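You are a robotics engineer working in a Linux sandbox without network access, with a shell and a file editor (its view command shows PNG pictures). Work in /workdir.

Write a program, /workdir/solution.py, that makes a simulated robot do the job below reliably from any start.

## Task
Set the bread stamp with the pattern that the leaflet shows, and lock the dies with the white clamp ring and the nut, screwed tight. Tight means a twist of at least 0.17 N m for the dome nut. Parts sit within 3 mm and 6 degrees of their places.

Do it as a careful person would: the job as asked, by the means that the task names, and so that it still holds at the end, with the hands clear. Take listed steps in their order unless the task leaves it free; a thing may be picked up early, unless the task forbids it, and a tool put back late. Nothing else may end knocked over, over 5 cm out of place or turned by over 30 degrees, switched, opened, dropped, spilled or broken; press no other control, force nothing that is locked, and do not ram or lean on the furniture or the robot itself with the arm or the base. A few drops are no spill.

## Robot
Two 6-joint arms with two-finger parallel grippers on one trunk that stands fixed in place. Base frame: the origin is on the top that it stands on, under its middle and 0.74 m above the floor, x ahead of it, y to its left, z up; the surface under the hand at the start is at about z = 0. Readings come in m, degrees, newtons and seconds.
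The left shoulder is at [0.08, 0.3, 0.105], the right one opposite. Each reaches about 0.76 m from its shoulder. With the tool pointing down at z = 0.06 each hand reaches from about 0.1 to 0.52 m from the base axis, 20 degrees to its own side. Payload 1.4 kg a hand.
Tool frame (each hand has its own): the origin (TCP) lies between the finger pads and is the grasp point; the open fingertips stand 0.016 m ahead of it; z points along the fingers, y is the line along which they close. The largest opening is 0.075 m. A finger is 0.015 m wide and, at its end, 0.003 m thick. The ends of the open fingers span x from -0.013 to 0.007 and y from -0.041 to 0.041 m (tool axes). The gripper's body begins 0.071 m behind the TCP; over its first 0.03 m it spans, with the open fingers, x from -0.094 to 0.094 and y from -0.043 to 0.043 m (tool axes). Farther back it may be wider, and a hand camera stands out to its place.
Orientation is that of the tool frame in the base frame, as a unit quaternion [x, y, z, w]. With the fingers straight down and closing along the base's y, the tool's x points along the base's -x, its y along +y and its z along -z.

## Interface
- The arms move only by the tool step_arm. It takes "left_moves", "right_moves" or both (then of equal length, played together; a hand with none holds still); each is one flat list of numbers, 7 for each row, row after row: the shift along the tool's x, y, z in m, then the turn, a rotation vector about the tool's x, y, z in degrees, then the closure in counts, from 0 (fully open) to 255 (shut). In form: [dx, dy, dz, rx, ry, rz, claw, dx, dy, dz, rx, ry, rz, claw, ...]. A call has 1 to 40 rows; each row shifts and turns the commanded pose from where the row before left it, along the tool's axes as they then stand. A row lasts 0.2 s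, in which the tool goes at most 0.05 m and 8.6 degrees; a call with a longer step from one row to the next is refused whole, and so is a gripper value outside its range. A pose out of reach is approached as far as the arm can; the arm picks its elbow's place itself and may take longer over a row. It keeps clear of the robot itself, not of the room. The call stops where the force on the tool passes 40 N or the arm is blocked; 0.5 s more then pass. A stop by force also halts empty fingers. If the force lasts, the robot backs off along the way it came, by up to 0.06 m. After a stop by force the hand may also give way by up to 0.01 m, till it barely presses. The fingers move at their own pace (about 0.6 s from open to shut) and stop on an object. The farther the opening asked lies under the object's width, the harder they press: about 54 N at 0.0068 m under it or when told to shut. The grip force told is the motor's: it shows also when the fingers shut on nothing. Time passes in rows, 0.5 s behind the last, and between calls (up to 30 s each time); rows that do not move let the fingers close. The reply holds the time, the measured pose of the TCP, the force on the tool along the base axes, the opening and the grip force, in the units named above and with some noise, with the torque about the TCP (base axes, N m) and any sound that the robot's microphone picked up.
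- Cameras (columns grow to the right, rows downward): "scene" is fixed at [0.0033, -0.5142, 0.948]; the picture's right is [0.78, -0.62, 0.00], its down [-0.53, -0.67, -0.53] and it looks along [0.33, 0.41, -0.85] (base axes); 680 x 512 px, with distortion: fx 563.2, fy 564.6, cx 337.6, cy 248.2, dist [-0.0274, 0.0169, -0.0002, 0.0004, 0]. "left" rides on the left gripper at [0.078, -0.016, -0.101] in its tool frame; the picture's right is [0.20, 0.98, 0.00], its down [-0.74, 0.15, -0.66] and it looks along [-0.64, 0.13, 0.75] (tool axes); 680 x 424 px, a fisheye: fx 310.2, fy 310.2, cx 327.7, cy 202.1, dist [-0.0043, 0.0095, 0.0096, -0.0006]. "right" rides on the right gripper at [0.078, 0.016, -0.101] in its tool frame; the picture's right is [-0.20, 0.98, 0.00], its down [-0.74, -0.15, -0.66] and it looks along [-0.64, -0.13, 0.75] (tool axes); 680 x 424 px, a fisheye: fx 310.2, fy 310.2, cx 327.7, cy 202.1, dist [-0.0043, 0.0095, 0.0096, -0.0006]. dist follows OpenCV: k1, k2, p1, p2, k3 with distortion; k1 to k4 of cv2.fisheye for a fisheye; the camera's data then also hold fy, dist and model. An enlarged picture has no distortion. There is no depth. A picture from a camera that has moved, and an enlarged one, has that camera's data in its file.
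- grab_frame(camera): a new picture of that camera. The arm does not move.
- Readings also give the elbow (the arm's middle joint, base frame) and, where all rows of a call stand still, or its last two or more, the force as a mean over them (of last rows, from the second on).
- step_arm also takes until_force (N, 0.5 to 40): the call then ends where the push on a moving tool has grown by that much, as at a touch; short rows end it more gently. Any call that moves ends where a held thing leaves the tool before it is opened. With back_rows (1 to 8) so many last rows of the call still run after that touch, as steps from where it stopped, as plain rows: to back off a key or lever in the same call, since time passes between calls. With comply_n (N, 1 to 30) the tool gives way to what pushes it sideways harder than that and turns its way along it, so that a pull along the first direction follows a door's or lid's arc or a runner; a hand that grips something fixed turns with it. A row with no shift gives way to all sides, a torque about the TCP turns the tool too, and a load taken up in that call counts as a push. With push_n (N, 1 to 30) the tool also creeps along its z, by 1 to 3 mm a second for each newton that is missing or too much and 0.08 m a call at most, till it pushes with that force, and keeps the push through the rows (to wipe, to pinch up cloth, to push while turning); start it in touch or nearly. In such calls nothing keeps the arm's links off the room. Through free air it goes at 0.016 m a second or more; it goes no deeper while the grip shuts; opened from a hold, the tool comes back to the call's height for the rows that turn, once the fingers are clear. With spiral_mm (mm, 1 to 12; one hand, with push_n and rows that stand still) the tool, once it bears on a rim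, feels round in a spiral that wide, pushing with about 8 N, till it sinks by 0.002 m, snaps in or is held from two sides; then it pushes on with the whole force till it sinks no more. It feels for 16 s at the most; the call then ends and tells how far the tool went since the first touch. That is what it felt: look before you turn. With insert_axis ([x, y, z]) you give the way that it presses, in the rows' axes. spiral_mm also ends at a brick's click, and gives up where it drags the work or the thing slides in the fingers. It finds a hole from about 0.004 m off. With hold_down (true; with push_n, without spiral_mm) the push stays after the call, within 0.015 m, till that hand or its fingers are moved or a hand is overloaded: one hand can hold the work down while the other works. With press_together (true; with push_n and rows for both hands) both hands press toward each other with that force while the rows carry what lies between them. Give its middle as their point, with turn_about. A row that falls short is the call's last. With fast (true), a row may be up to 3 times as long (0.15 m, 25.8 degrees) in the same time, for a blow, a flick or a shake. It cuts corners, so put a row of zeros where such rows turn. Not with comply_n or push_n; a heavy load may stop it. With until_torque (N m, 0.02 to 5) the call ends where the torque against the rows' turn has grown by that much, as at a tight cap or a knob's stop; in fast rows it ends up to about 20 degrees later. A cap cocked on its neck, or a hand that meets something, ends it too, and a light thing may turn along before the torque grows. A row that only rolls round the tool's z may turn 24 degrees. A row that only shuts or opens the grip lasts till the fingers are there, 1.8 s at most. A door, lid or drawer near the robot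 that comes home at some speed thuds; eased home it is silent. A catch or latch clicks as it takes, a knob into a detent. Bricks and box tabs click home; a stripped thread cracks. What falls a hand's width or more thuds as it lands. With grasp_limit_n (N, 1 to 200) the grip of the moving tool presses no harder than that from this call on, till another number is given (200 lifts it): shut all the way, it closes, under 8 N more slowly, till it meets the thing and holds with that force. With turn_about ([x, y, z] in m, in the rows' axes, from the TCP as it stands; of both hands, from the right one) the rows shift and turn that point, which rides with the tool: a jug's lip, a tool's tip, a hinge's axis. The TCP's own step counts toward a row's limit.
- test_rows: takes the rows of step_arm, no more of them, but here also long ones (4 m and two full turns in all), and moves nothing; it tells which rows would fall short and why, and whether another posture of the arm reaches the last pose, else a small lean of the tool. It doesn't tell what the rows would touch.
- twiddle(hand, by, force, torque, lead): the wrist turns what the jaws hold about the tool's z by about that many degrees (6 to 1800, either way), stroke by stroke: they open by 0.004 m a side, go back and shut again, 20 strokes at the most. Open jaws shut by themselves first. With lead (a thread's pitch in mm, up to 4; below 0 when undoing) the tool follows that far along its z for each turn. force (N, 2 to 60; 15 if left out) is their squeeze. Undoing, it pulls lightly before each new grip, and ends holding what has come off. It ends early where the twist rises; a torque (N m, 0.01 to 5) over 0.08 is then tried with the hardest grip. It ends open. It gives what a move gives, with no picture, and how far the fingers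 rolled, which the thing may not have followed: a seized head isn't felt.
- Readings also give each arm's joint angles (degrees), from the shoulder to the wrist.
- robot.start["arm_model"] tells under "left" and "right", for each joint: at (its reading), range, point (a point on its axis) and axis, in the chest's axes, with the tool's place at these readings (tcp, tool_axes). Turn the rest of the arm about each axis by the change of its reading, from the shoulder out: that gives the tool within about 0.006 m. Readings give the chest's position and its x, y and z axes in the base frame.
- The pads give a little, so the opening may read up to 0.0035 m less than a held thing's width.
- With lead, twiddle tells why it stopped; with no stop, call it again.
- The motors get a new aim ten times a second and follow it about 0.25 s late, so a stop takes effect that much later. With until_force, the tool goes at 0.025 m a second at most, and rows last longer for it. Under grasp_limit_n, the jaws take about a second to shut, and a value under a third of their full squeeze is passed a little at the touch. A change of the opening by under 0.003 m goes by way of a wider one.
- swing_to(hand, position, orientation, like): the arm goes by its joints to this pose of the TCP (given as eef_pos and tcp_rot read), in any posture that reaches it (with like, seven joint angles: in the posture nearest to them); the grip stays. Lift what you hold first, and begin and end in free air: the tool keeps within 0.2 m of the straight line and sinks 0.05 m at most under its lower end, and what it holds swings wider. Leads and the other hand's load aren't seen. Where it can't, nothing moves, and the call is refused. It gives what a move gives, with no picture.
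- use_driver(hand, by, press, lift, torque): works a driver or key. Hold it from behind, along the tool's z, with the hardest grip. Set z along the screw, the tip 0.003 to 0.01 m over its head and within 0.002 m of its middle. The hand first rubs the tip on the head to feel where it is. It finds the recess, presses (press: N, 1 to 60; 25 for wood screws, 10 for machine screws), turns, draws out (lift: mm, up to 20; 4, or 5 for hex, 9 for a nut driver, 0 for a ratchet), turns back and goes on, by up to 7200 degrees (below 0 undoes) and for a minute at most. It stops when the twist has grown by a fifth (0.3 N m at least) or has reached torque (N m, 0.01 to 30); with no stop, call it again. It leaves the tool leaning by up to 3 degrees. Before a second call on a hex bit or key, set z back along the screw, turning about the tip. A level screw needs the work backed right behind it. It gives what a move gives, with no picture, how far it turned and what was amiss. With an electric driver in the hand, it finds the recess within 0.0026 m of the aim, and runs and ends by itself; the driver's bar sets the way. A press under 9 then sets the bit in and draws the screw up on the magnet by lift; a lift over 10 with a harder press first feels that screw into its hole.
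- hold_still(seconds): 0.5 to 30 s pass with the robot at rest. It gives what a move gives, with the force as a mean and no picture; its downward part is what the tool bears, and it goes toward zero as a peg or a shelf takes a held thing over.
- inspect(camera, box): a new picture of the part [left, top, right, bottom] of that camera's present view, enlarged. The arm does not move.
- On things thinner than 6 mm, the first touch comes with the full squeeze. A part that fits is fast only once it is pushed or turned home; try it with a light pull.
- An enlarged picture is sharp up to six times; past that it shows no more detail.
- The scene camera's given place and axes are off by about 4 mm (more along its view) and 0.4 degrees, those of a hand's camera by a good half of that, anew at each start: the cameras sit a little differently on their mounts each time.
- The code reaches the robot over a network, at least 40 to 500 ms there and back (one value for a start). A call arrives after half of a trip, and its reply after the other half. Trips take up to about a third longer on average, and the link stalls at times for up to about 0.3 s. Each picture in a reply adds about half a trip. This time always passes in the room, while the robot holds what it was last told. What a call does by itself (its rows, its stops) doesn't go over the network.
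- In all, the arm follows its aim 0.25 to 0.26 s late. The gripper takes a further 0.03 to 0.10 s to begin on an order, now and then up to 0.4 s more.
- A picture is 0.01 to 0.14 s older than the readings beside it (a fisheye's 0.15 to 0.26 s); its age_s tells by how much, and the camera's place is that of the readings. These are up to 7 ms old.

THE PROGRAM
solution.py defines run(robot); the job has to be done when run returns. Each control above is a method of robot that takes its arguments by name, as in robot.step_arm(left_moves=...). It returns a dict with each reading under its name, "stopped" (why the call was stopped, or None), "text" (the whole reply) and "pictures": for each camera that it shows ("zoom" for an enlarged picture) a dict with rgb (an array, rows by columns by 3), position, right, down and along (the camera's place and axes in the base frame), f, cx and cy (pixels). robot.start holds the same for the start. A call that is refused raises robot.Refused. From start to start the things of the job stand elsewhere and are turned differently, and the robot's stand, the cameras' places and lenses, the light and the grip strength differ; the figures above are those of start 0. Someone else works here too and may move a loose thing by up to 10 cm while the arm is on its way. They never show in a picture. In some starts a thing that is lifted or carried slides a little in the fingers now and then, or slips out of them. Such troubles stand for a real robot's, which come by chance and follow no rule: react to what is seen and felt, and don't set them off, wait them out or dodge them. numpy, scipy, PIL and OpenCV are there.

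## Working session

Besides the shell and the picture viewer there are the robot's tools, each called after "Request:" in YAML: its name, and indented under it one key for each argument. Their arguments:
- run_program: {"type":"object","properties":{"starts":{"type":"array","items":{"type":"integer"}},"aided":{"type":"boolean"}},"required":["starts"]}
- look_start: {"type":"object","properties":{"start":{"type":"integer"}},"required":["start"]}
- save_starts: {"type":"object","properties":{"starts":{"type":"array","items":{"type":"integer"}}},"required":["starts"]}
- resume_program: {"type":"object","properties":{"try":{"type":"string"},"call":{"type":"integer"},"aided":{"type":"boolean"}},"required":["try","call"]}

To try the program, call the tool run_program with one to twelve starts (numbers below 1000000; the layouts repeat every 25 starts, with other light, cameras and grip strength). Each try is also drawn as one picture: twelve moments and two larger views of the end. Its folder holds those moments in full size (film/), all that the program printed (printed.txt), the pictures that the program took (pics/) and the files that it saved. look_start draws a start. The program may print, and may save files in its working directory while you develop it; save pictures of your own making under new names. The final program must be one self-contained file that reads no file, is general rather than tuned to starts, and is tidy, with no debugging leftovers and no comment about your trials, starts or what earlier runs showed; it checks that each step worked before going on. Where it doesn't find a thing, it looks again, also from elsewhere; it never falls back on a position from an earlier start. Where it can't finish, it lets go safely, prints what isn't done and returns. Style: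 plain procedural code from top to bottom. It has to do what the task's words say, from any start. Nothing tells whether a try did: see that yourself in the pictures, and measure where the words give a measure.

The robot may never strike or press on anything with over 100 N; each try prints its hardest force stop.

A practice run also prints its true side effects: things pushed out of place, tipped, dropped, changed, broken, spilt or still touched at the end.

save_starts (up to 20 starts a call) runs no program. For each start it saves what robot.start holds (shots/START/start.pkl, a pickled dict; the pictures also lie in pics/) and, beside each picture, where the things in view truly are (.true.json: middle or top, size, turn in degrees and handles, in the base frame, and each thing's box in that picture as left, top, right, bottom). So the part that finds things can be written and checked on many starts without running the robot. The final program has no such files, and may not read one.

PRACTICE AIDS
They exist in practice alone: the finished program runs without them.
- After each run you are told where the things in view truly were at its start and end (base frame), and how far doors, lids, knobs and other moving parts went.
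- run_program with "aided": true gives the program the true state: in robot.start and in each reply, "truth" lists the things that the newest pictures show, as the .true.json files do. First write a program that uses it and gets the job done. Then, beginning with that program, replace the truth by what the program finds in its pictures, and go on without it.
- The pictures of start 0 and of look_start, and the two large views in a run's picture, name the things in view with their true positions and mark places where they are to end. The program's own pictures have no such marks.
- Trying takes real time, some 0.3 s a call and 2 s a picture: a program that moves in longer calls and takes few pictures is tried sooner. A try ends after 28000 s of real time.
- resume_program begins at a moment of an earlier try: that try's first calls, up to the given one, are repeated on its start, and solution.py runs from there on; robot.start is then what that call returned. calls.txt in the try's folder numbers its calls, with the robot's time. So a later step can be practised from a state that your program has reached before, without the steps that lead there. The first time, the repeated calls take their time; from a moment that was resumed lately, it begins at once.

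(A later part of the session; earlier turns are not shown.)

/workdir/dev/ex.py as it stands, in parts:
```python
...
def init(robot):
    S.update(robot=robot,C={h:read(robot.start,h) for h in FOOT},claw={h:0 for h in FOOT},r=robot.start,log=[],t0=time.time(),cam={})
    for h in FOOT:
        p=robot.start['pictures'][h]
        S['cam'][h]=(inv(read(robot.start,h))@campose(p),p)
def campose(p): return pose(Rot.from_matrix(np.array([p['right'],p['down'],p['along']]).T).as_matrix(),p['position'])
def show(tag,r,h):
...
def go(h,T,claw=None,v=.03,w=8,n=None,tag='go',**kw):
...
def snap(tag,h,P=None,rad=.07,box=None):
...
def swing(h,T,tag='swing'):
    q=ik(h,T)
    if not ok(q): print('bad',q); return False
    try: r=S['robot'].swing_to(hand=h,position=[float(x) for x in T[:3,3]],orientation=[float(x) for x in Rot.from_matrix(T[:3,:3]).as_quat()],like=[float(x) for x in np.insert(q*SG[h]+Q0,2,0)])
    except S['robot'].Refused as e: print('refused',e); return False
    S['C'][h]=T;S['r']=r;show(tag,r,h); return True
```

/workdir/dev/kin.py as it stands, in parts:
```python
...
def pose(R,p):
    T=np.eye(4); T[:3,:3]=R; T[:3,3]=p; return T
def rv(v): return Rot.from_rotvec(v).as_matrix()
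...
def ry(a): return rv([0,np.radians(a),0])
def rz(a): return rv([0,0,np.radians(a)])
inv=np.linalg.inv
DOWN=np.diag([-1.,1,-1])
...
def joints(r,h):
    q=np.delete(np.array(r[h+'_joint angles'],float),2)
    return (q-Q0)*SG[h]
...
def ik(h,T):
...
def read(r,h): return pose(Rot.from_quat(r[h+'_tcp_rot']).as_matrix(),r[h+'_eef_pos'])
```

View /workdir/dev/a.jpg

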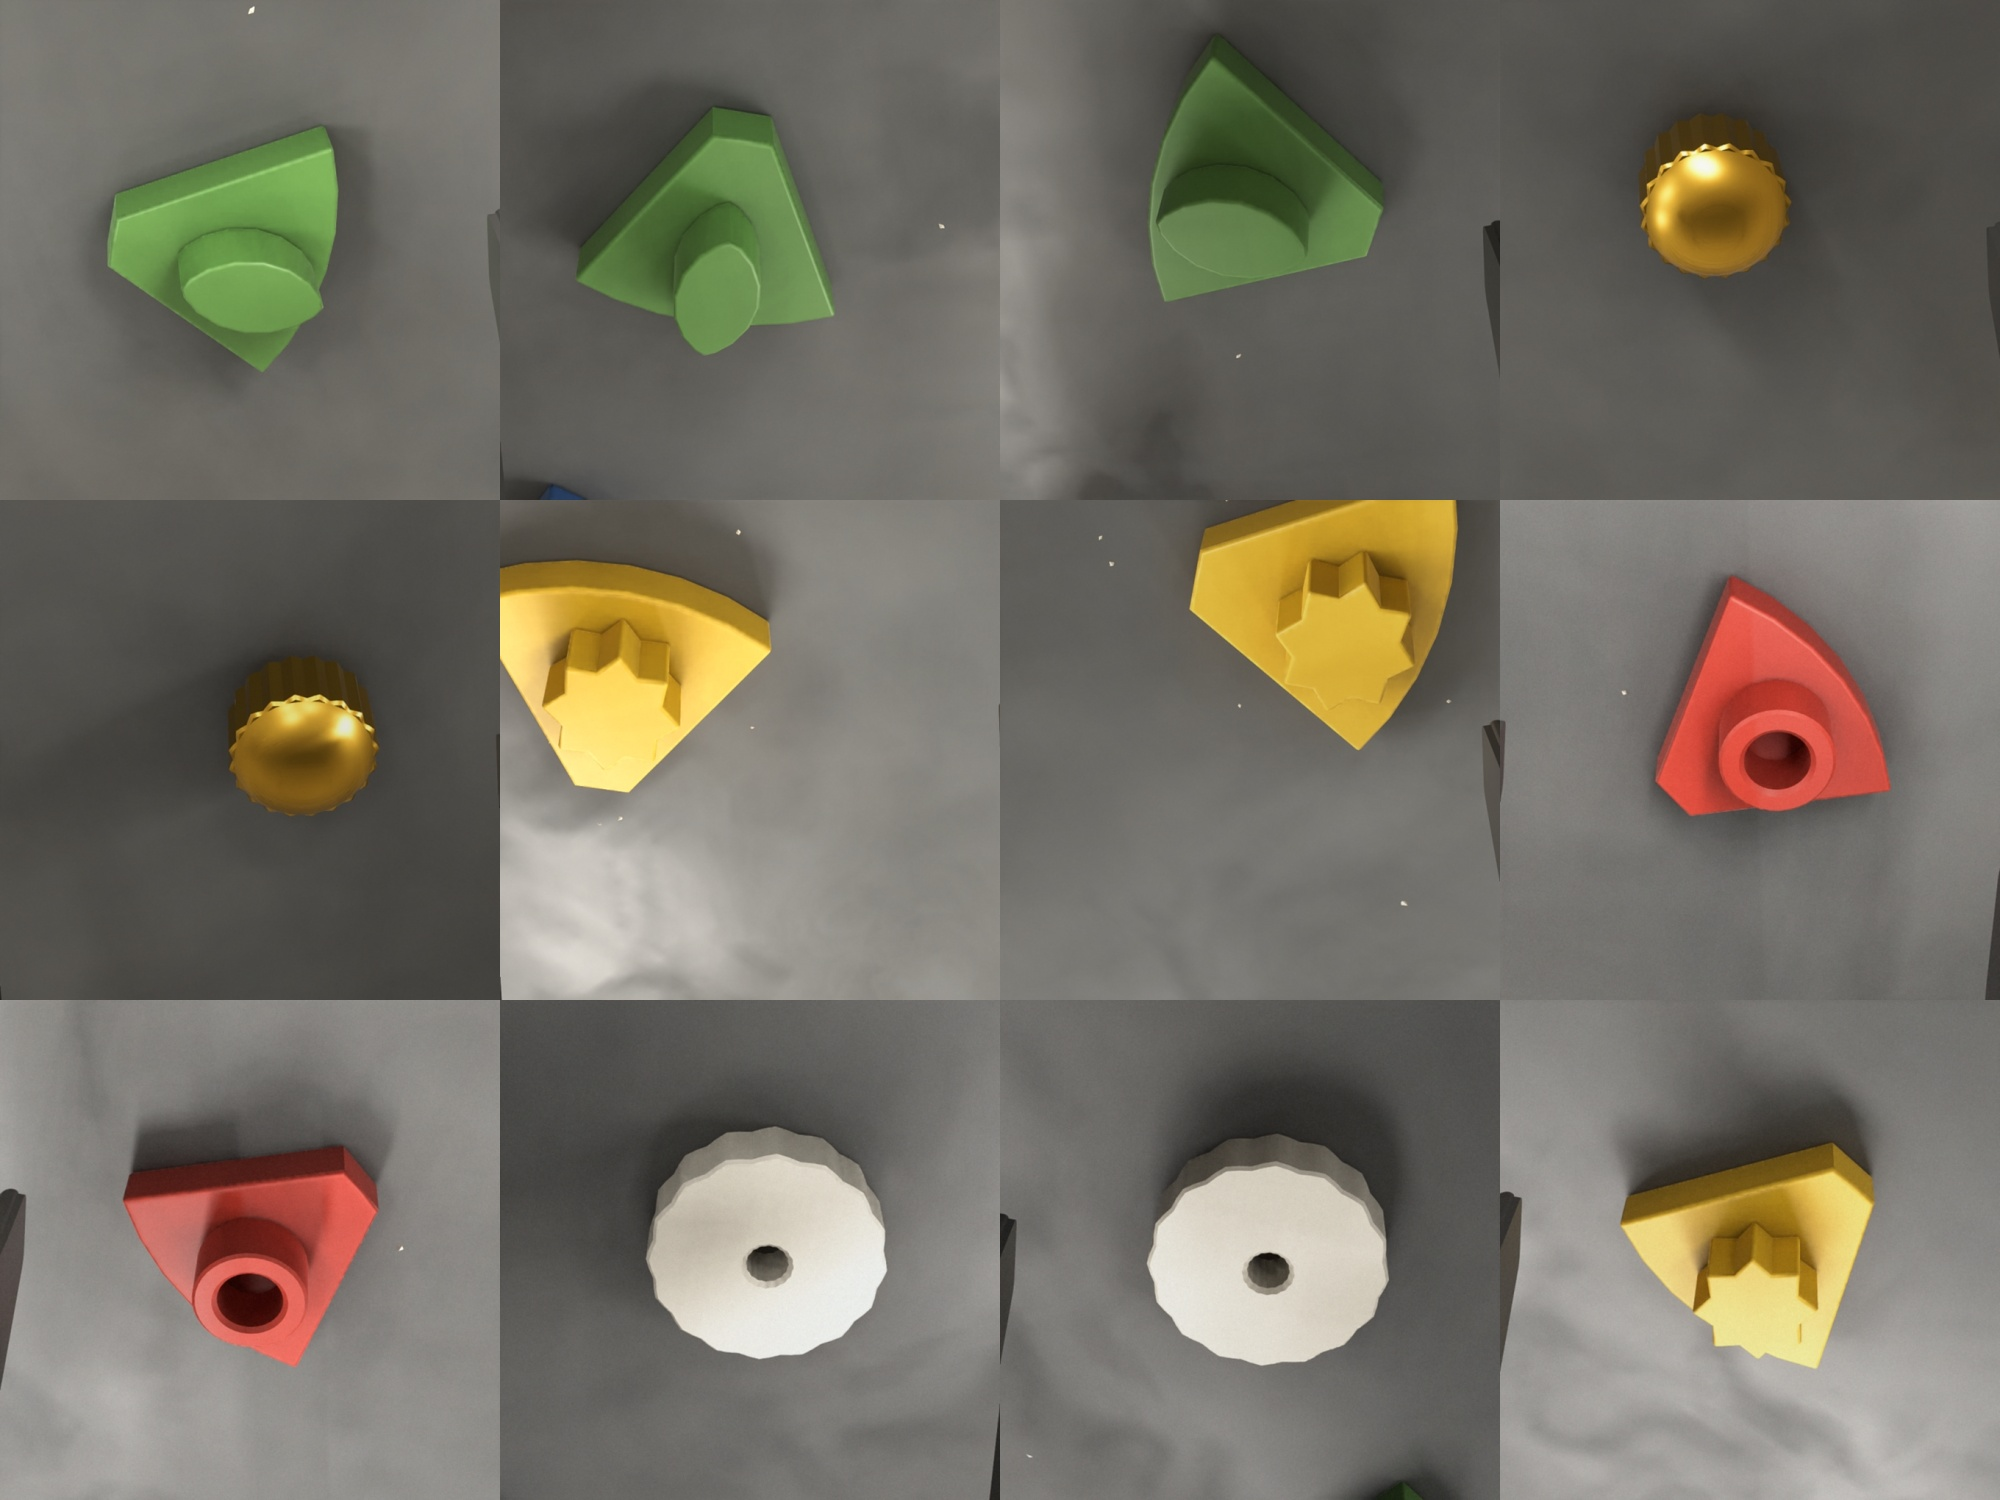

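```bash
cd /workdir
cat > dev/geo.py <<'E'
import sys; sys.path.insert(0,'/workdir/dev')
from kin import *
import cv2,pickle
np.set_printoptions(precision=2,suppress=True,linewidth=200)
def campose(p): return pose(Rot.from_matrix(np.array([p['right'],p['down'],p['along']]).T).as_matrix(),p['position'])
def ap(T,P): return P@T[:3,:3].T+T[:3,3]
def proj(p,X): return np.stack([p['cx']+p['f']*X[...,0]/X[...,2],p['cy']+p['f']*X[...,1]/X[...,2]],-1)
def circ(r,n=48,c=0,r2=None):
    a=np.arange(n)*2*np.pi/n; rr=np.where(np.arange(n)%2,r if r2 is None else r2,r)
    return np.c_[c+rr*np.cos(a),rr*np.sin(a)]
def loop(P,z): 
    A=np.c_[P,np.full(len(P),z)]; return np.stack([A,np.roll(A,-1,0)],1)
def die(d,kind):
    a=np.linspace(-1,1,7)*np.radians(d['ha'])
    B=np.r_[[[d['xi'],-d['wi']]],np.c_[d['ro']*np.cos(a),d['ro']*np.sin(a)],[[d['xi'],d['wi']],[d['xm'],0]]]
    if kind=='red': P=circ(d['rr'],32,d['rc'])
    elif kind=='yellow': P=circ(d['sr'],16,d['sc'],d['sr2'])
    else:
        t=np.arange(24)*np.pi/12; P=np.c_[d['lc']+d['la']*np.cos(t),d['lb']*np.sign(np.sin(t))*abs(np.sin(t))**d['lp']]
    E=[loop(B,0),loop(B,d['h']),loop(P,d['H'])]
    if kind=='red': E.append(loop(circ(d['ri'],24,d['rc']),d['H']-d['rch']))
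    return np.concatenate(E),[(B,0,d['h']),(P,d['h'],d['H'])]
def head(d,kind):
    E=[loop(circ(56,72),d['zr']),loop(circ(56,72),d['zb']),loop(circ(d['ri'],72),d['zr']),loop(circ(d['rw'],72),d['zc']),loop(circ(d['rh1'],24),d['zh']),loop(circ(d['rs'],12),d['zh']),loop(circ(d['rs'],12),d['zs1']),loop(circ(d['rs2'],12),d['zs'])]
    S=[(np.r_[circ(56,72),circ(56,72)[:1],circ(d['rw'],72)[:1],circ(d['rw'],72)[::-1]],d['zb'],d['zc']),(np.r_[circ(56,72),circ(56,72)[:1],circ(d['ri'],72)[:1],circ(d['ri'],72)[::-1]],d['zb'],d['zr']),(circ(56,72),d['zb'],0),(circ(d['rh'],48),0,d['zh']-1),(circ(d['rh1'],24),0,d['zh']),(circ(d['rs'],36),d['zh'],d['zs1'])]
    for k in range(6):
        R=rz(30+60*k)[:2,:2]
        for w,z in ((d['w1'],d['z1']),(d['w0'],d['z0'])):
            P=np.array([[12,-w],[49,-w],[49,w],[12,w]])@R.T
            E.append(loop(P,z)[[0,2]])
        S.append((P,0,d['z1']-1.2))
    return np.concatenate(E),S
def ring(d,kind):
    P=circ(d['r'],32,0,d['r2']); Q=circ(d['r']-d['c'],32,0,d['r2']-d['c'])
    return np.concatenate([loop(P,0),loop(P,d['h']-d['c']),loop(Q,d['h']),loop(circ(d['rh'],16),d['h'])]),[(P,0,d['h']-d['c']),(Q,0,d['h'])]
def nut(d,kind):
    P=circ(d['r'],40,0,d['r2'])
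    return np.concatenate([loop(P,0),loop(P,d['h'])]),[(P,0,d['h'])]
def uprights(S):
    return np.concatenate([np.stack([np.c_[P,np.full(len(P),a)],np.c_[P,np.full(len(P),b)]],1) for P,a,b in S])
_c={}
def inside(S,X):
    out=np.zeros(X.shape[:-1],bool)
    ij=np.clip(np.round(X[...,:2]*5+300).astype(int),0,600)
    for P,a,b in S:
        m=np.zeros((601,601),np.uint8); cv2.fillPoly(m,[np.round((P*5+300)*16).astype(np.int32)],1,shift=4); m=cv2.erode(m,np.ones((3,3)))
        out|=(m[ij[...,1],ij[...,0]]>0)&(X[...,2]>a+.05)&(X[...,2]<b-.05)
    return out
def samples(E,S,T,step=1.2):
    eye=inv(T)[:3,3]*1000
    sil=[]
    for P,a,b in S:
        e=np.roll(P,-1,0)-P; v=eye[:2]-P; f=e[:,0]*v[:,1]-e[:,1]*v[:,0]<0
        sil.append((f!=np.roll(f,1))&(len(P)<100))
    use=np.r_[np.ones(len(E),bool),np.concatenate(sil)]
    A=np.r_[E,uprights(S)]
    n=np.maximum(1,np.round(np.linalg.norm(A[:,1]-A[:,0],axis=1)/step)).astype(int)*use
    i=np.repeat(np.arange(len(A)),n); t=np.concatenate([(np.arange(k)+.5)/max(k,1) for k in n])
    X=A[i,0]+(A[i,1]-A[i,0])*t[:,None]
    v=eye-X; v/=np.linalg.norm(v,axis=1)[:,None]
    vis=~inside(S,X[:,None]+v[:,None]*np.r_[.4,.7,np.arange(1,40,1.)][:,None]).any(1)
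    return i[vis],t[vis]
def pts(E,S,i,t):
    A=np.r_[E,uprights(S)]; D=A[i,1]-A[i,0]
    return (A[i,0]+D*t[:,None])/1000,D/np.linalg.norm(D,axis=1)[:,None]
def search(p,img,T,X,D,rng):
    u=proj(p,ap(T,X)); t=proj(p,ap(T,X+D*1e-4))-u; t/=np.linalg.norm(t,axis=1)[:,None]+1e-12; n=np.c_[t[:,1],-t[:,0]]
    s=np.arange(-rng-1,rng+1.1,.5)
    prof=0
    for k in (-2,-1,0,1,2):
        g=(u[:,None]+n[:,None]*s[:,None]+k*t[:,None]).astype(np.float32)
        prof=prof+cv2.remap(img,g[...,0],g[...,1],cv2.INTER_LINEAR,borderMode=cv2.BORDER_REPLICATE)/5
    G=np.linalg.norm(prof[:,2:]-prof[:,:-2],axis=2)/(prof[:,1:-1].mean(2)+30)*100; s=s[1:-1]
    pk=(G[:,1:-1]>=G[:,2:])&(G[:,1:-1]>G[:,:-2])
    sc=np.sqrt(G[:,1:-1])*pk*np.exp(-.5*(s[1:-1]/rng*1.3)**2); j=sc.argmax(1)+1; r=np.arange(len(j))
    a,b,c=G[r,j-1],G[r,j],G[r,j+1]
    off=s[j]+.25*(a-c)/np.minimum(a-2*b+c,-1e-6)
    w=np.clip((b-2)/6,0,1)*(sc.max(1)>0)*((u>3)&(u<np.array(img.shape[1::-1])-4)).all(1)
    off=np.where(w>0,off,0)
    return u+n*off[:,None],n,w
def jac(p,T,X,n):
    Y=ap(T,X); g=p['f']/Y[:,2:]*np.c_[n,-(n*Y[:,:2]).sum(1)/Y[:,2]]
    return np.c_[g,np.cross(Y-T[:3,3],g)]
def upd(T,x): return pose(rv(x[3:])@T[:3,:3],T[:3,3]+x[:3])
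def fit(p,E,S,T,rngs):
    img=cv2.GaussianBlur(p['rgb'].astype(np.float32),(0,0),.7); T0=T
    for rng in rngs:
        i,t=samples(E,S,T); X,D=pts(E,S,i,t)
        m,n,w=search(p,img,T,X,D,rng)
        for k in range(5):
            r=((m-proj(p,ap(T,X)))*n).sum(1); ww=w/(1+(r/(.25*rng))**2)**2; J=jac(p,T,X,n)
            L=np.r_[[1/.02]*3,[1/.02]*3]**2*rng**2/4
            x0=np.r_[T0[:3,3]-T[:3,3],Rot.from_matrix(T0[:3,:3]@T[:3,:3].T).as_rotvec()]
            T=upd(T,np.linalg.solve(J.T@(J*ww[:,None])+np.diag(L),J.T@(ww*r)+L*x0))
    return T,(i,t,m,n,ww,r)
def mask(p,kind):
    im=p['rgb'].astype(np.float32); hs=cv2.cvtColor(im/255,cv2.COLOR_RGB2HSV)
    g=np.median(im[hs[...,1]<.3],0); im=im*g.mean()/g; hs=cv2.cvtColor(im/255,cv2.COLOR_RGB2HSV)
    h0,dh=dict(red=(2,10),yellow=(47,12),green=(105,25),head=(26,10),nut=(42,14),ring=(0,0))[kind]
    m=(abs((hs[...,0]-h0+180)%360-180)<dh)&(hs[...,1]>.25)
    if kind=='ring': m=im.mean(2)>min(np.percentile(im.mean(2),97)*.85,240)
    n,l,st,c=cv2.connectedComponentsWithStats(m.astype(np.uint8)); return l==1+st[1:,4].argmax()
def sil(p,S,T):
    m=np.zeros(p['rgb'].shape[:2],np.uint8)
    for P,a,b in S: cv2.fillConvexPoly(m,cv2.convexHull(np.round(proj(p,ap(T,uprights([(P,a,b)]).reshape(-1,3)/1000))).astype(np.int32)),1)
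    return m
def shift(p,S,T,kind):
    m=mask(p,kind).astype(np.float32)[::2,::2]*2-1
    for k in range(2):
        s=sil(p,S,T).astype(np.float32)[::2,::2]
        c=cv2.matchTemplate(np.pad(m,100),s,cv2.TM_CCORR); y,x=np.unravel_index(c.argmax(),c.shape)
        o=T[:3,3]; o2=o+np.r_[x-100,y-100,0]*2*o[2]/p['f']
        T=pose(rv(np.cross(o,o2)/np.linalg.norm(o)/np.linalg.norm(o2)),[0,0,0])@T
    return T
def draw(p,E,S,T,k=1):
    im=cv2.resize(p['rgb'][:,:,::-1],None,fx=k,fy=k,interpolation=cv2.INTER_CUBIC)
    for u in proj(p,ap(T,pts(E,S,*samples(E,S,T,.6))[0])): cv2.circle(im,tuple(np.round(((u+.5)*k-.5)*16).astype(int)),12,(255,255,0),-1,cv2.LINE_AA,4)
    return im
def bundle(V,fn,d,free,rngs):
    for rng in rngs:
        H=np.eye(len(free))*1.;g=np.zeros(len(free));tot=[]
        for v in V:
            E,S=fn(d,v['kind']); p=v['pic']
            v['T'],(i,t,m,n,w,r)=fit(p,E,S,v['T'],[rng]); T=v['T']
            X=pts(E,S,i,t)[0]; u=proj(p,ap(T,X)); r=((m-u)*n).sum(1); J=jac(p,T,X,n)
            K=np.stack([((proj(p,ap(T,pts(*fn({**d,f:d[f]+.01},v['kind']),i,t)[0]))-u)*n).sum(1)/.01 for f in free],1)
            W=np.sqrt(w)[:,None]; J=J*W;K=K*W;r=r*W[:,0]
            K=K-J@np.linalg.lstsq(J,K,rcond=None)[0]
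            H+=K.T@K; g+=K.T@r; tot.append(w.mean())
        x=np.linalg.solve(H,g)
        for f,y in zip(free,x): d[f]+=y
    print({f:round(float(d[f]),2) for f in d},np.array(tot))
E
cat > dev/g1.py <<'E'
from geo import *
V=[]
for run in ('007_start4','007_start29','006_start4','006_start29','006_start54'):
    for l in pickle.load(open(f'/workdir/runs/{run}/log.pkl','rb')):
        if l['tag']=='head': V.append({**l,'kind':'head','run':run})
d=dict(zr=8,zb=-10,ri=52,rw=51,zc=7,rh=11,rh1=10,zh=8,rs=3,rs2=2,zs1=30,zs=31,w1=.6,z1=5,w0=1.5,z0=0)
E,S=head(d,0)
W=pose(rz(-90),[.34,-.12,.073])
for v in V:
    p=v['pic']; v['T0']=inv(campose(p))@W
    v['T']=fit(p,E,S,shift(p,S,v['T0'],'head'),[16,16,12,12,8,8,5])[0]
bundle(V,head,d,[k for k in d if k!='zr'],[6,5,5,4,4,3,3,2,2,2])
E,S=head(d,0)
for v in V:
    G=read(v['r'],v['h']); Ct=W@inv(v['T']); Gt=Ct@inv(campose(v['pic']))@G
    print(v['run'][4:],v['h'][0],joints(v['r'],v['h']),'dp',(Gt[:3,3]-G[:3,3])*1000,'dr',Rot.from_matrix(Gt[:3,:3]@G[:3,:3].T).as_rotvec(degrees=True),'dq',(ik(v['h'],Gt)-ik(v['h'],G)) if ik(v['h'],Gt) is not None else '')
cv2.imwrite('/workdir/dev/a.jpg',np.hstack([draw(V[i]['pic'],E,S,V[i]['T'],1.5) for i in (17,21)]))
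pickle.dump([{k:x for k,x in v.items()} for v in V],open('/workdir/dev/headviews.pkl','wb'))
E
cd dev; time python3 g1.py
```

```text
{'zr': 8.0, 'zb': -8.89, 'ri': 51.59, 'rw': 50.38, 'zc': 6.74, 'rh': 11.53, 'rh1': 10.29, 'zh': 8.55, 'rs': 2.95, 'rs2': 2.08, 'zs1': 30.17, 'zs': 30.12, 'w1': 0.27, 'z1': 5.35, 'w0': 1.57, 'z0': 0.43} [0.6  0.2  0.6  0.16 0.59 0.55 0.55 0.52 0.61 0.2  0.61 0.17 0.63 0.53 0.22 0.5  0.56 0.6  0.14 0.24 0.1  0.02 0.19 0.62 0.15 0.59 0.15 0.02 0.1  0.19 0.19 0.05 0.16 0.03]
start4 r [32.7 15.5 82.3 81.9 -0.2 -0.6] dp [-2.47 14.79 -1.83] dr [ 2.84 -4.21  1.96] dq [ 2.52 -3.46  4.1  -5.72  0.03  0.56]
start4 r [31.2 13.7 84.8 81.7 -0.2 87.8] dp [ 3.32 10.44 -0.87] dr [ 2.87 -1.87  2.49] dq [ 0.49 -0.63  1.29 -3.72 -1.51 -1.96]
start4 r [32.5 15.5 82.3 81.9 -0.2  0.5] dp [-1.62 13.61 -1.51] dr [ 2.75 -4.24  1.62] dq [ 2.28 -3.44  4.   -5.62  0.09  0.65]
start4 r [ 34.2  14.   84.4  81.8  -0.1 -87.8] dp [ 5.93 12.19  2.54] dr [3.52 2.08 1.1 ] dq [-0.86  2.48 -4.36  1.72 -4.08 -1.96]
start4 r [32.9  1.4 98.  66.  -0.1 -0.5] dp [-2.82 14.55  3.58] dr [ 2.27 -4.38  1.93] dq [ 2.98 -3.21  2.93 -4.61  0.88  0.82]
start4 l [-57.5  44.6  39.5  80.6   0.1  88.4] dp [-3.6  -1.81  2.88] dr [-0.13 -1.46  1.42] dq [-1.04 -1.1   1.72 -1.47 -1.79 -2.04]
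start4 l [-55.2  44.6  40.3  80.8   0.3 -88.3] dp [-2.1  -5.14 -0.06] dr [ 0.34 -1.87  1.33] dq [-1.3  -0.37  0.57 -0.93 -2.36 -2.11]
start4 l [-56.2  26.8  69.3  54.6   0.3  -0.4] dp [-3.58 -0.5   0.43] dr [-0.22 -1.22  1.53] dq [-0.96 -1.29  2.07 -1.61 -2.02 -1.72]
start29 r [32.7 15.6 82.2 81.8 -0.1 -0.4] dp [-2.04 12.37 -1.8 ] dr [ 3.09 -4.38  1.79] dq [ 2.06 -3.97  4.7  -6.09 -0.12  0.27]
start29 r [31.2 13.8 84.7 81.7 -0.2 87.9] dp [ 1.85  9.03 -2.43] dr [ 2.22 -1.67  1.99] dq [ 0.64 -0.72  1.66 -3.51 -1.04 -1.33]
start29 r [32.6 15.4 82.4 81.8 -0.1  0.4] dp [-1.4  11.07 -1.87] dr [ 3.   -4.39  1.43] dq [ 1.82 -3.98  4.71 -6.05 -0.06  0.39]
start29 r [ 34.2  13.9  84.5  81.7   0.  -88.1] dp [ 4.91 12.94  2.31] dr [ 4.14  1.04 -0.19] dq [-0.64  1.35 -2.84  0.06 -4.03 -0.41]
start29 r [32.9  1.7 97.7 66.2 -0.3 -0.5] dp [-2.89 12.36  3.31] dr [ 2.56 -4.54  1.97] dq [ 2.53 -3.78  3.59 -5.01  0.58  0.41]
start29 l [-57.5  43.8  40.8  79.8  -0.   88.5] dp [-4.71 -1.4   3.16] dr [-0.43 -1.59  1.27] dq [-1.11 -2.06  3.39 -2.51 -1.74 -1.96]
start29 l [-55.3  44.4  40.4  80.5   0.2 -88.7] dp [ 1.39 -0.4   0.53] dr [ 0.05 -0.23 -0.05] dq [ 0.04  0.48 -1.    0.43 -0.19  0.14]
start29 l [-56.3  27.   69.2  54.9   0.2  -0.5] dp [-3.3  -0.21  1.12] dr [ 0.   -1.6   1.57] dq [-1.08 -1.32  1.97 -1.49 -2.47 -1.64]
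start4 r [31.7 14.2 84.3 81.8 -0.3 30.5] dp [-1.93 13.69 -0.9 ] dr [ 2.81 -4.29  1.97] dq [ 2.33 -3.37  3.78 -5.54 -0.02  0.36]
start4 r [ 32.5  15.   83.5  81.7   0.  -26.1] dp [-1.69 13.62 -1.57] dr [ 2.69 -4.2   1.7 ] dq [ 2.31 -3.49  4.1  -5.59  0.11  0.61]
start4 r [ 33.   14.3  84.5  81.7   0.  -85. ] dp [ 0.78 12.36  3.28] dr [ 4.52 -0.85  1.31] dq [ 0.03 -1.44  0.56 -2.25 -3.36 -1.21]
start4 r [ 35.5   8.2  83.8  87.4   0.  -12.5] dp [-4.65 15.06 -1.78] dr [ 3.32 -5.26  1.25] dq [ 3.27 -4.64  4.9  -6.45  0.66  1.98]
start4 r [39.7 17.9 80.2 81.7  0.  70.8] dp [ 4.   10.2   0.12] dr [ 4.83 -1.3   2.26] dq [-0.44 -1.34  2.16 -4.82 -3.01 -2.59]
start4 r [ 21.3 -19.9 120.6  58.3 -13.  -30.6] dp [-30.69  32.11   3.91] dr [ 8.02  6.06 15.91] dq [  2.24   1.81  -1.57   5.99 -13.46 -10.66]
start29 r [31.7 14.4 83.9 82.1 -0.2 30.5] dp [1.67 8.59 0.34] dr [ 2.58 -2.4   2.87] dq [ 0.93 -1.58  1.54 -3.34 -0.95 -1.91]
start29 r [ 32.4  14.9  83.7  81.9  -0.1 -25.6] dp [-1.44 12.58 -1.51] dr [ 3.05 -4.22 -0.25] dq [ 1.8  -3.65  4.2  -5.76 -0.16  2.06]
start29 r [ 32.9  14.1  84.6  81.8   0.  -85. ] dp [ 0.92 12.19  1.53] dr [ 5.85  0.13 -0.66] dq [-0.84 -1.06  0.26 -2.23 -5.01 -0.08]
start29 r [ 35.1   8.3  83.7  87.4  -0.1 -12.9] dp [-1.01 13.03 -1.77] dr [ 3.22 -4.21  2.66] dq [ 2.35 -3.53  3.73 -5.51 -0.12 -0.3 ]
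start29 r [39.4 18.3 80.  81.9 -0.2 70.6] dp [ 0.08  7.58 -3.92] dr [ 2.08 -2.48  4.41] dq [ 1.08 -1.34  2.54 -4.42 -0.08 -3.32]
start29 r [ 21.1 -19.9 120.6  58.3 -13.2 -30.9] dp [-7.85 18.4  33.84] dr [13.98 -6.33  6.23] dq [ -4.73  -8.14   1.13  -1.62 -14.79  -5.46]
start54 r [31.7 14.3 84.  82.1 -0.2 30.5] dp [7.4  7.65 3.33] dr [ 7.47 -0.4   2.19] dq [-2.37 -1.22  0.99 -3.65 -6.36 -4.39]
start54 r [ 32.2  14.8  83.4  82.1  -0.2 -25.8] dp [-1.08 11.91  2.16] dr [ 3.33 -4.95  1.3 ] dq [ 1.91 -4.43  4.26 -5.8  -0.04  0.61]
start54 r [ 32.8  14.3  84.1  82.   -0.2 -85.2] dp [ 2.14 13.57  5.02] dr [ 4.65 -0.14  1.34] dq [-0.17 -0.45 -1.15 -0.98 -3.86 -1.45]
start54 r [ 35.1   8.2  83.7  87.4  -0.2 -13. ] dp [ 8.38 24.27 26.48] dr [13.88 -5.36  4.43] dq [-1.54 -5.16 -1.19 -5.54 -9.06 -4.94]
start54 r [39.  18.1 79.9 81.8 -0.3 70.2] dp [ 4.45  8.79 -0.87] dr [ 2.46 -2.35  2.12] dq [ 0.51 -0.85  1.29 -3.8  -0.47 -1.59]
start54 r [ 20.8 -20.2 120.8  58.4 -13.4 -31.1] dp [ 6.4  18.91 29.65] dr [ 11.97 -10.58   4.57] dq [ -2.92  -8.94   3.34  -7.38 -10.33  -3.19]
real	0m24.080s
user	0m38.648s
sys	0m0.411s
```

View /workdir/dev/a.jpg

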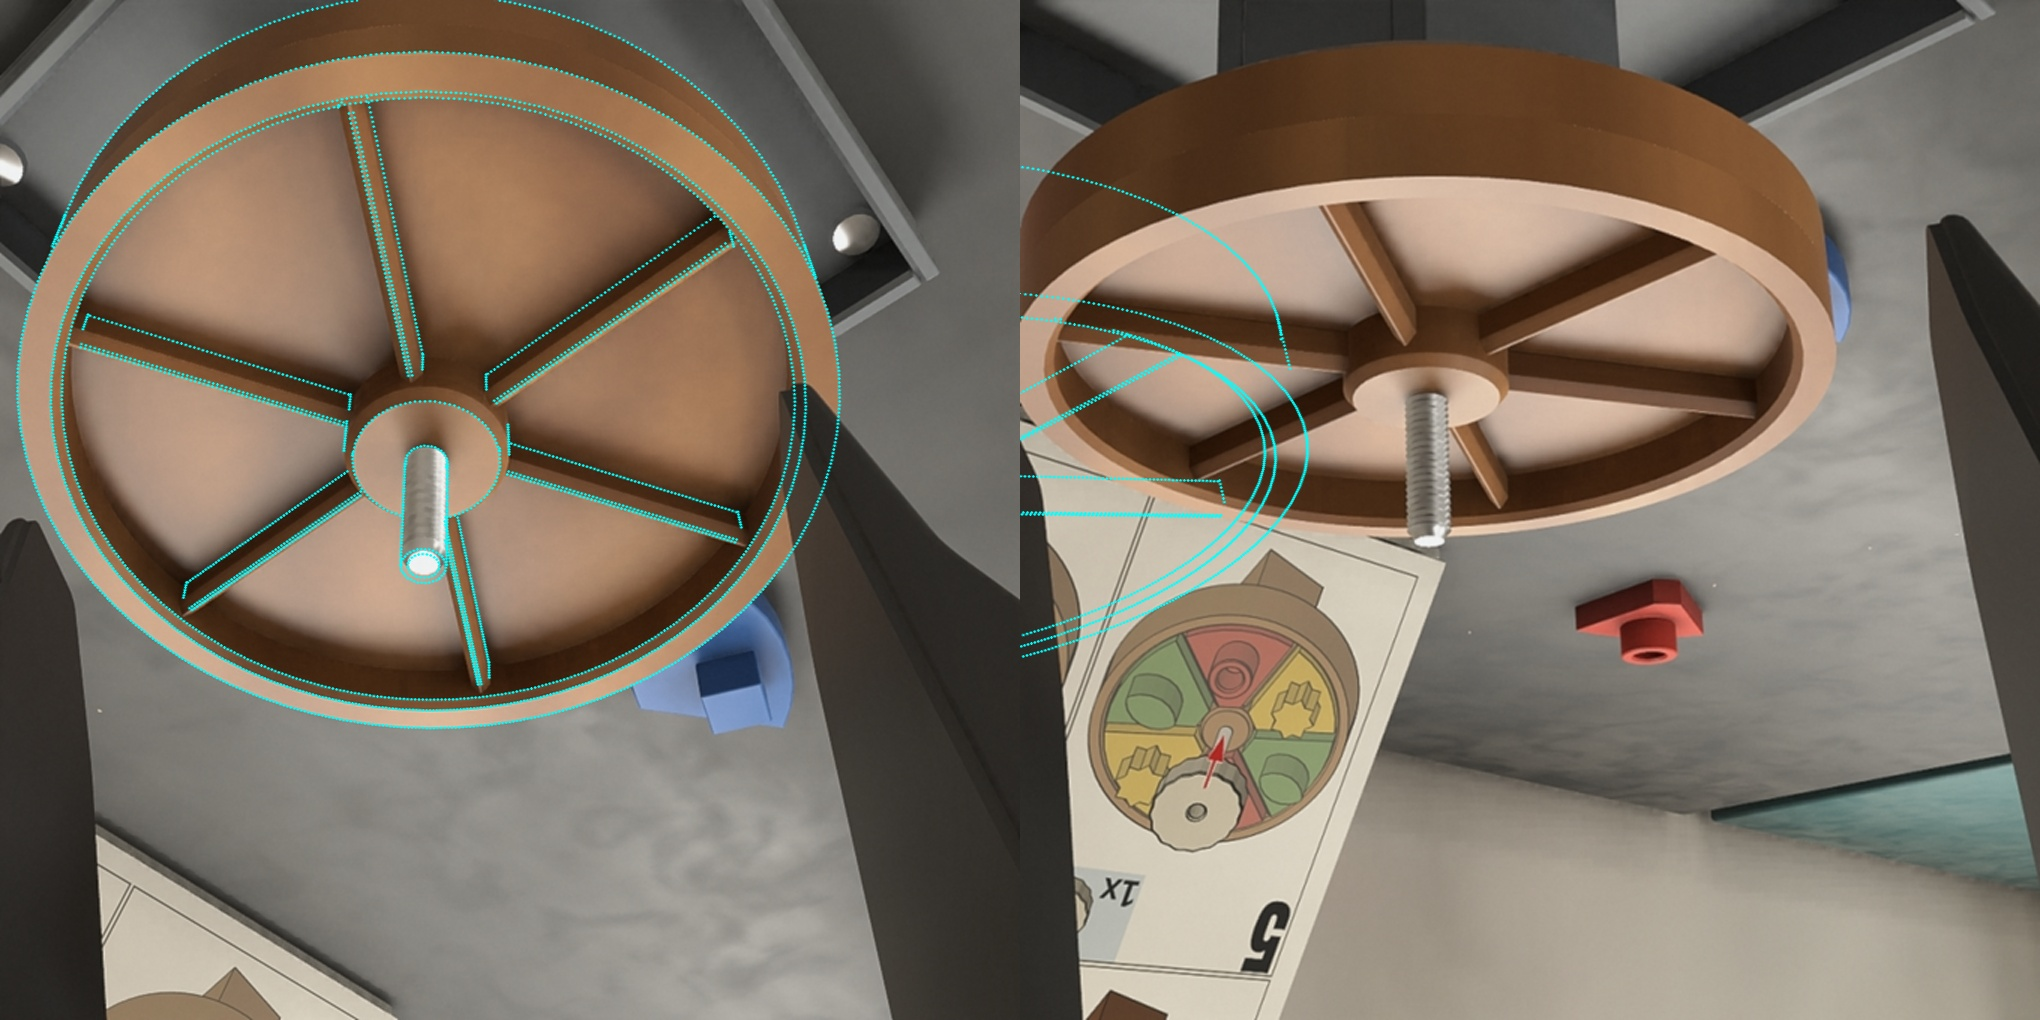

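```bash
cd /workdir; cat > dev/col.py <<'E'
from geo import *
import json
def projd(p,X):
    k=p['dist']
    if p['model']=='fisheye':
        r=np.hypot(X[:,0],X[:,1])+1e-12; t=np.arctan2(r,X[:,2]); s=t*(1+k[0]*t**2+k[1]*t**4+k[2]*t**6+k[3]*t**8)/r
        x,y=X[:,0]*s,X[:,1]*s
    else:
        x,y=X[:,0]/X[:,2],X[:,1]/X[:,2]; r=x*x+y*y; s=1+k[0]*r+k[1]*r*r; x,y=x*s,y*s
    return np.c_[p['cx']+p['f']*x,p['cy']+p['fy']*y]
st={}
tiles={}
for s in range(40):
    d=pickle.load(open(f'/workdir/shots/{s}/start.pkl','rb'))
    line=[]
    for c in ('scene','left','right'):
        p=d['pictures'][c]; im=p['rgb'].astype(np.float32)
        if c=='scene':
            g=np.mgrid[.15:.55:.01,-.3:.3:.01].reshape(2,-1).T; u=projd(p,ap(inv(campose(p)),np.c_[g,0*g[:,0]])).astype(int)
            u=u[((u>=0)&(u<[680,512])).all(1)]; px=im[u[:,1],u[:,0]]
        else: px=im[:150,150:530].reshape(-1,3)
        px=px[(px.max(1)<250)&(px.min(1)>10)]
        g=np.median(px/px.mean(1,keepdims=True),0); line.append(f'{g} {np.median(px):.0f}')
        hs=cv2.cvtColor(cv2.GaussianBlur(im/g/255,(0,0),.6).astype(np.float32),cv2.COLOR_RGB2HSV)
        st.setdefault('table',[]).append(np.percentile(cv2.cvtColor((px/g/255)[None].astype(np.float32),cv2.COLOR_RGB2HSV)[0,:,1],[50,75,85]))
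        for t in json.load(open(f'/workdir/shots/{s}/pics/000_{c}.true.json'))['things']:
            if 'box' not in t or 'leaflet' in t['name']: continue
            l,tp,r,b=t['box']
            if l<0 or tp<0 or r>680 or b>im.shape[0] or r-l<12: continue
            h=hs[tp:b,l:r].reshape(-1,3)
            tiles.setdefault(t['name'],[]).append(cv2.resize((im/g)[max(tp-4,0):b+4,max(l-4,0):r+4].clip(0,255).astype(np.uint8),(48,48)))
            if 'clamp' in t['name']:
                k=h[h[:,2]>np.percentile(h[:,2],70)]; st.setdefault('clamp',[]).append([*np.median(k,0)[1:],np.median(k[:,2])*255/np.median(px)]); continue
            k=h[h[:,1]>.28]
            if len(k)<.3*len(h): continue
            k[:,0]=(k[:,0]+60)%360-60
            st.setdefault(t['name'],[]).append([*np.percentile(k[:,0],[15,50,85]),*np.percentile(k[:,1],[25,75]),np.median(k[:,2])*255/np.median(px)])
    if s%4==0: print(s,line)
for k,v in st.items(): print(k,len(v)); print(np.percentile(v,[2,50,98],axis=0))
cv2.imwrite('/workdir/dev/a.jpg',np.vstack([np.hstack((v*3)[::2 if len(v)>80 else 1][:40]) for v in tiles.values()])[:,:,::-1])
E
cd dev; python3 col.py
```

```text
0 ['[1.05 1.   0.95] 142', '[1.03 1.01 0.96] 159', '[1.02 1.01 0.97] 100']
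4 ['[0.97 1.02 1.01] 81', '[1.02 1.   0.98] 137', '[1.03 1.01 0.96] 89']
8 ['[1.   1.   1.01] 107', '[1.04 0.99 0.97] 118', '[1.02 0.99 0.99] 109']
12 ['[1.07 1.   0.92] 108', '[1.06 1.   0.95] 180', '[1.04 1.   0.96] 106']
16 ['[1.07 1.   0.93] 108', '[1.07 1.   0.93] 163', '[1.02 1.   0.98] 97']
20 ['[1.16 1.   0.83] 85', '[1.06 1.02 0.93] 161', '[1.08 1.02 0.9 ] 90']
24 ['[1.08 1.02 0.91] 102', '[1.05 1.01 0.94] 213', '[1.11 1.   0.88] 128']
28 ['[1.01 1.01 0.98] 104', '[1.03 1.   0.97] 137', '[1.03 1.01 0.96] 96']
32 ['[1.02 1.01 0.97] 107', '[1.07 1.02 0.91] 90', '[1.04 1.   0.96] 115']
36 ['[0.99 1.01 1.  ] 140', '[0.95 1.02 1.03] 172', '[0.99 1.01 0.99] 110']
table 120
[[0.01 0.01 0.01]
 [0.01 0.03 0.04]
 [0.04 0.1  0.28]]
ring die 143
[[ 1.51  3.18  4.21  0.35  0.52  0.87]
 [ 3.66  4.48  5.28  0.52  0.68  1.29]
 [ 4.87 15.9  25.87  0.64  0.75  1.72]]
sun die 117
[[26.64 41.56 43.12  0.35  0.52  0.96]
 [41.92 43.98 47.63  0.52  0.73  1.66]
 [44.38 52.47 67.62  0.64  0.8   2.24]]
leaf die 104
[[ 90.87  97.14  98.5    0.3    0.35   0.69]
 [ 98.31  99.85 101.37   0.39   0.47   1.11]
 [101.08 102.56 104.81   0.44   0.51   1.73]]
clamp 60
[[0.01 0.86 1.45]
 [0.05 1.01 2.38]
 [0.15 1.08 3.12]]
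dome nut 46
[[28.7  38.56 41.4   0.43  0.7   0.84]
 [38.29 40.42 43.17  0.51  0.77  1.13]
 [39.66 41.76 47.16  0.61  0.82  1.46]]
block die 144
[[ 10.   120.59 217.4    0.31   0.4    0.01]
 [217.41 218.26 219.2    0.47   0.57   1.29]
 [218.52 219.56 238.43   0.54   0.85   1.92]]
stamp head 41
[[22.05 23.82 25.25  0.33  0.44  0.98]
 [23.99 25.23 26.27  0.48  0.57  1.33]
 [24.96 26.1  27.02  0.52  0.6   1.55]]
```

View /workdir/dev/a.jpg

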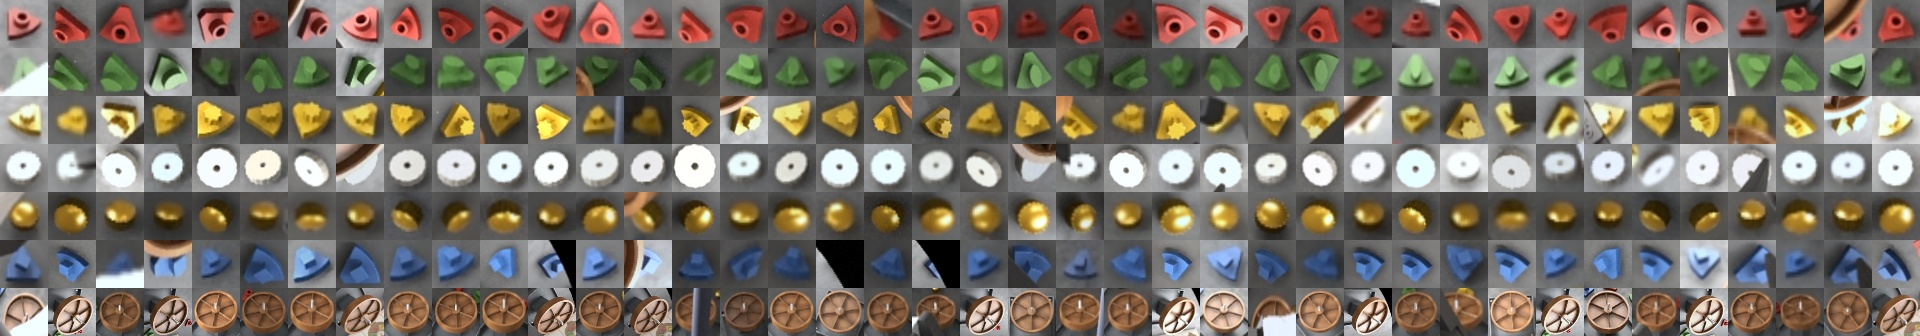

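```bash
cd /workdir; cat > dev/e4.py <<'E'
def run(robot):
    sys.stdout=open('out.txt','w')
    init(robot)
    swing('left',pose(DOWN,[.33,.12,.13]))
    for yaw in (0,45,90):
        swing('left',pose(rz(-yaw)@DOWN,[.33,.12,.13]))
        if yaw==0:
            for T in (pose(rz(60)@ry(-45)@DOWN,[.36,-.17,.2]),pose(rz(80)@ry(-50)@DOWN,[.36,-.17,.2])): swing('right',T)
            go('right',S['C']['right'])
        snap('side','right',[.35,.12,.22],.16); snap('tip','right',[.335,.12,.145],.045)
    p=robot.start['pictures']['scene']
    swing('right',pose(DOWN,[.33,-.3,.15]))
    swing('right',pose(DOWN,[.31,-.12,.15]))
    for c in (0,110,170,245):
        go('right',S['C']['right'],claw=c); snap('fing','right',box=[225,75,445,275]); snap('fing','right',box=[290,115,380,205])
    pickle.dump(S['log'],open('log.pkl','wb'))
    sys.stdout.flush()
E
cat dev/kin.py dev/ex.py dev/e4.py > solution.py
```

```text
(no output)
```

Request:
run_program:
  starts: [4]
  aided: true

```text
start 4: the program ran to its end; ended at 23 s after 27 calls; force stops 0; side effects: none; picture: runs/008_start4/film.png
truly, at the start (base frame, m): ring die middle [0.519, 0.177, 0.01], turned 36.0 degrees; leaf die middle [0.332, 0.204, 0.01], turned 175.0 degrees; sun die middle [0.168, -0.132, 0.01], turned -144.0 degrees; sun die middle [0.239, 0.004, 0.01], turned 0.0 degrees; leaf die middle [0.288, -0.289, 0.01], turned -19.0 degrees; ring die middle [0.458, -0.163, 0.01], turned -94.0 degrees; clamp ring middle [0.32, 0.118, 0.005], turned -38.0 degrees; dome nut middle [0.413, -0.5, 0.01], turned -4.0 degrees; block die middle [0.381, -0.342, 0.01], turned 110.0 degrees; stamp head middle [0.34, -0.12, 0.054], turned -90.0 degrees; stamp leaflet middle [0.629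, -0.12, 0.133], turned -90.0 degrees; block die middle [0.367, 0.014, 0.01], turned 160.0 degrees
truly, at the end (base frame, m): ring die middle [0.519, 0.177, 0.01], turned 36.0 degrees; leaf die middle [0.332, 0.204, 0.01], turned 175.0 degrees; sun die middle [0.168, -0.132, 0.01], turned -144.0 degrees; sun die middle [0.239, 0.004, 0.01], turned 0.0 degrees; leaf die middle [0.288, -0.289, 0.01], turned -19.0 degrees; ring die middle [0.458, -0.163, 0.01], turned -94.0 degrees; clamp ring middle [0.32, 0.118, 0.005], turned -38.0 degrees; dome nut middle [0.413, -0.5, 0.01], turned -4.0 degrees; stamp head middle [0.34, -0.12, 0.054], turned -90.0 degrees; block die middle [0.367, 0.014, 0.01], turned 160.0 degrees; block die middle [0.381, -0.342, 0.01], turned 110.0 degrees; stamp leaflet middle [0.629, -0.12, 0.133], turned -90.0 degrees
```

```bash
cd /workdir; grep 'bad\|refus' runs/008_start4/out.txt; cat > dev/f1.py <<'E'
from geo import *
L=pickle.load(open('/workdir/runs/008_start4/log.pkl','rb'))
g=lambda im:(255*(im[:,:,::-1]/255.)**.6).astype(np.uint8)
I=[cv2.resize(g(l['pic']['rgb']),(500,500),interpolation=cv2.INTER_AREA) for l in L]
l=L[6];p=l['pic'];M=inv(campose(p))@read(l['r'],'right'); print(np.round(inv(M),4).tolist())
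x,z=np.meshgrid(np.linspace(-40,10,500),np.linspace(-30,20,500))
u=proj(p,ap(M,np.stack([x,0*x-37.45,z],-1)/1000)).astype(np.float32)
w=cv2.remap(g(p['rgb']),u[...,0],u[...,1],cv2.INTER_CUBIC); w[::100]=255;w[:,::100]=255
cv2.imwrite('/workdir/dev/a.jpg',np.vstack([np.hstack([I[0],I[1],I[4],I[5]]),np.hstack([I[6],I[11],I[13],w])]))
E
cd dev; python3 f1.py
```

```text
[[-0.2023, -0.7398, -0.6417, 0.0783], [0.9793, -0.1535, -0.1317, 0.0157], [-0.0011, -0.655, 0.7556, -0.1011], [0.0, 0.0, 0.0, 1.0]]
```

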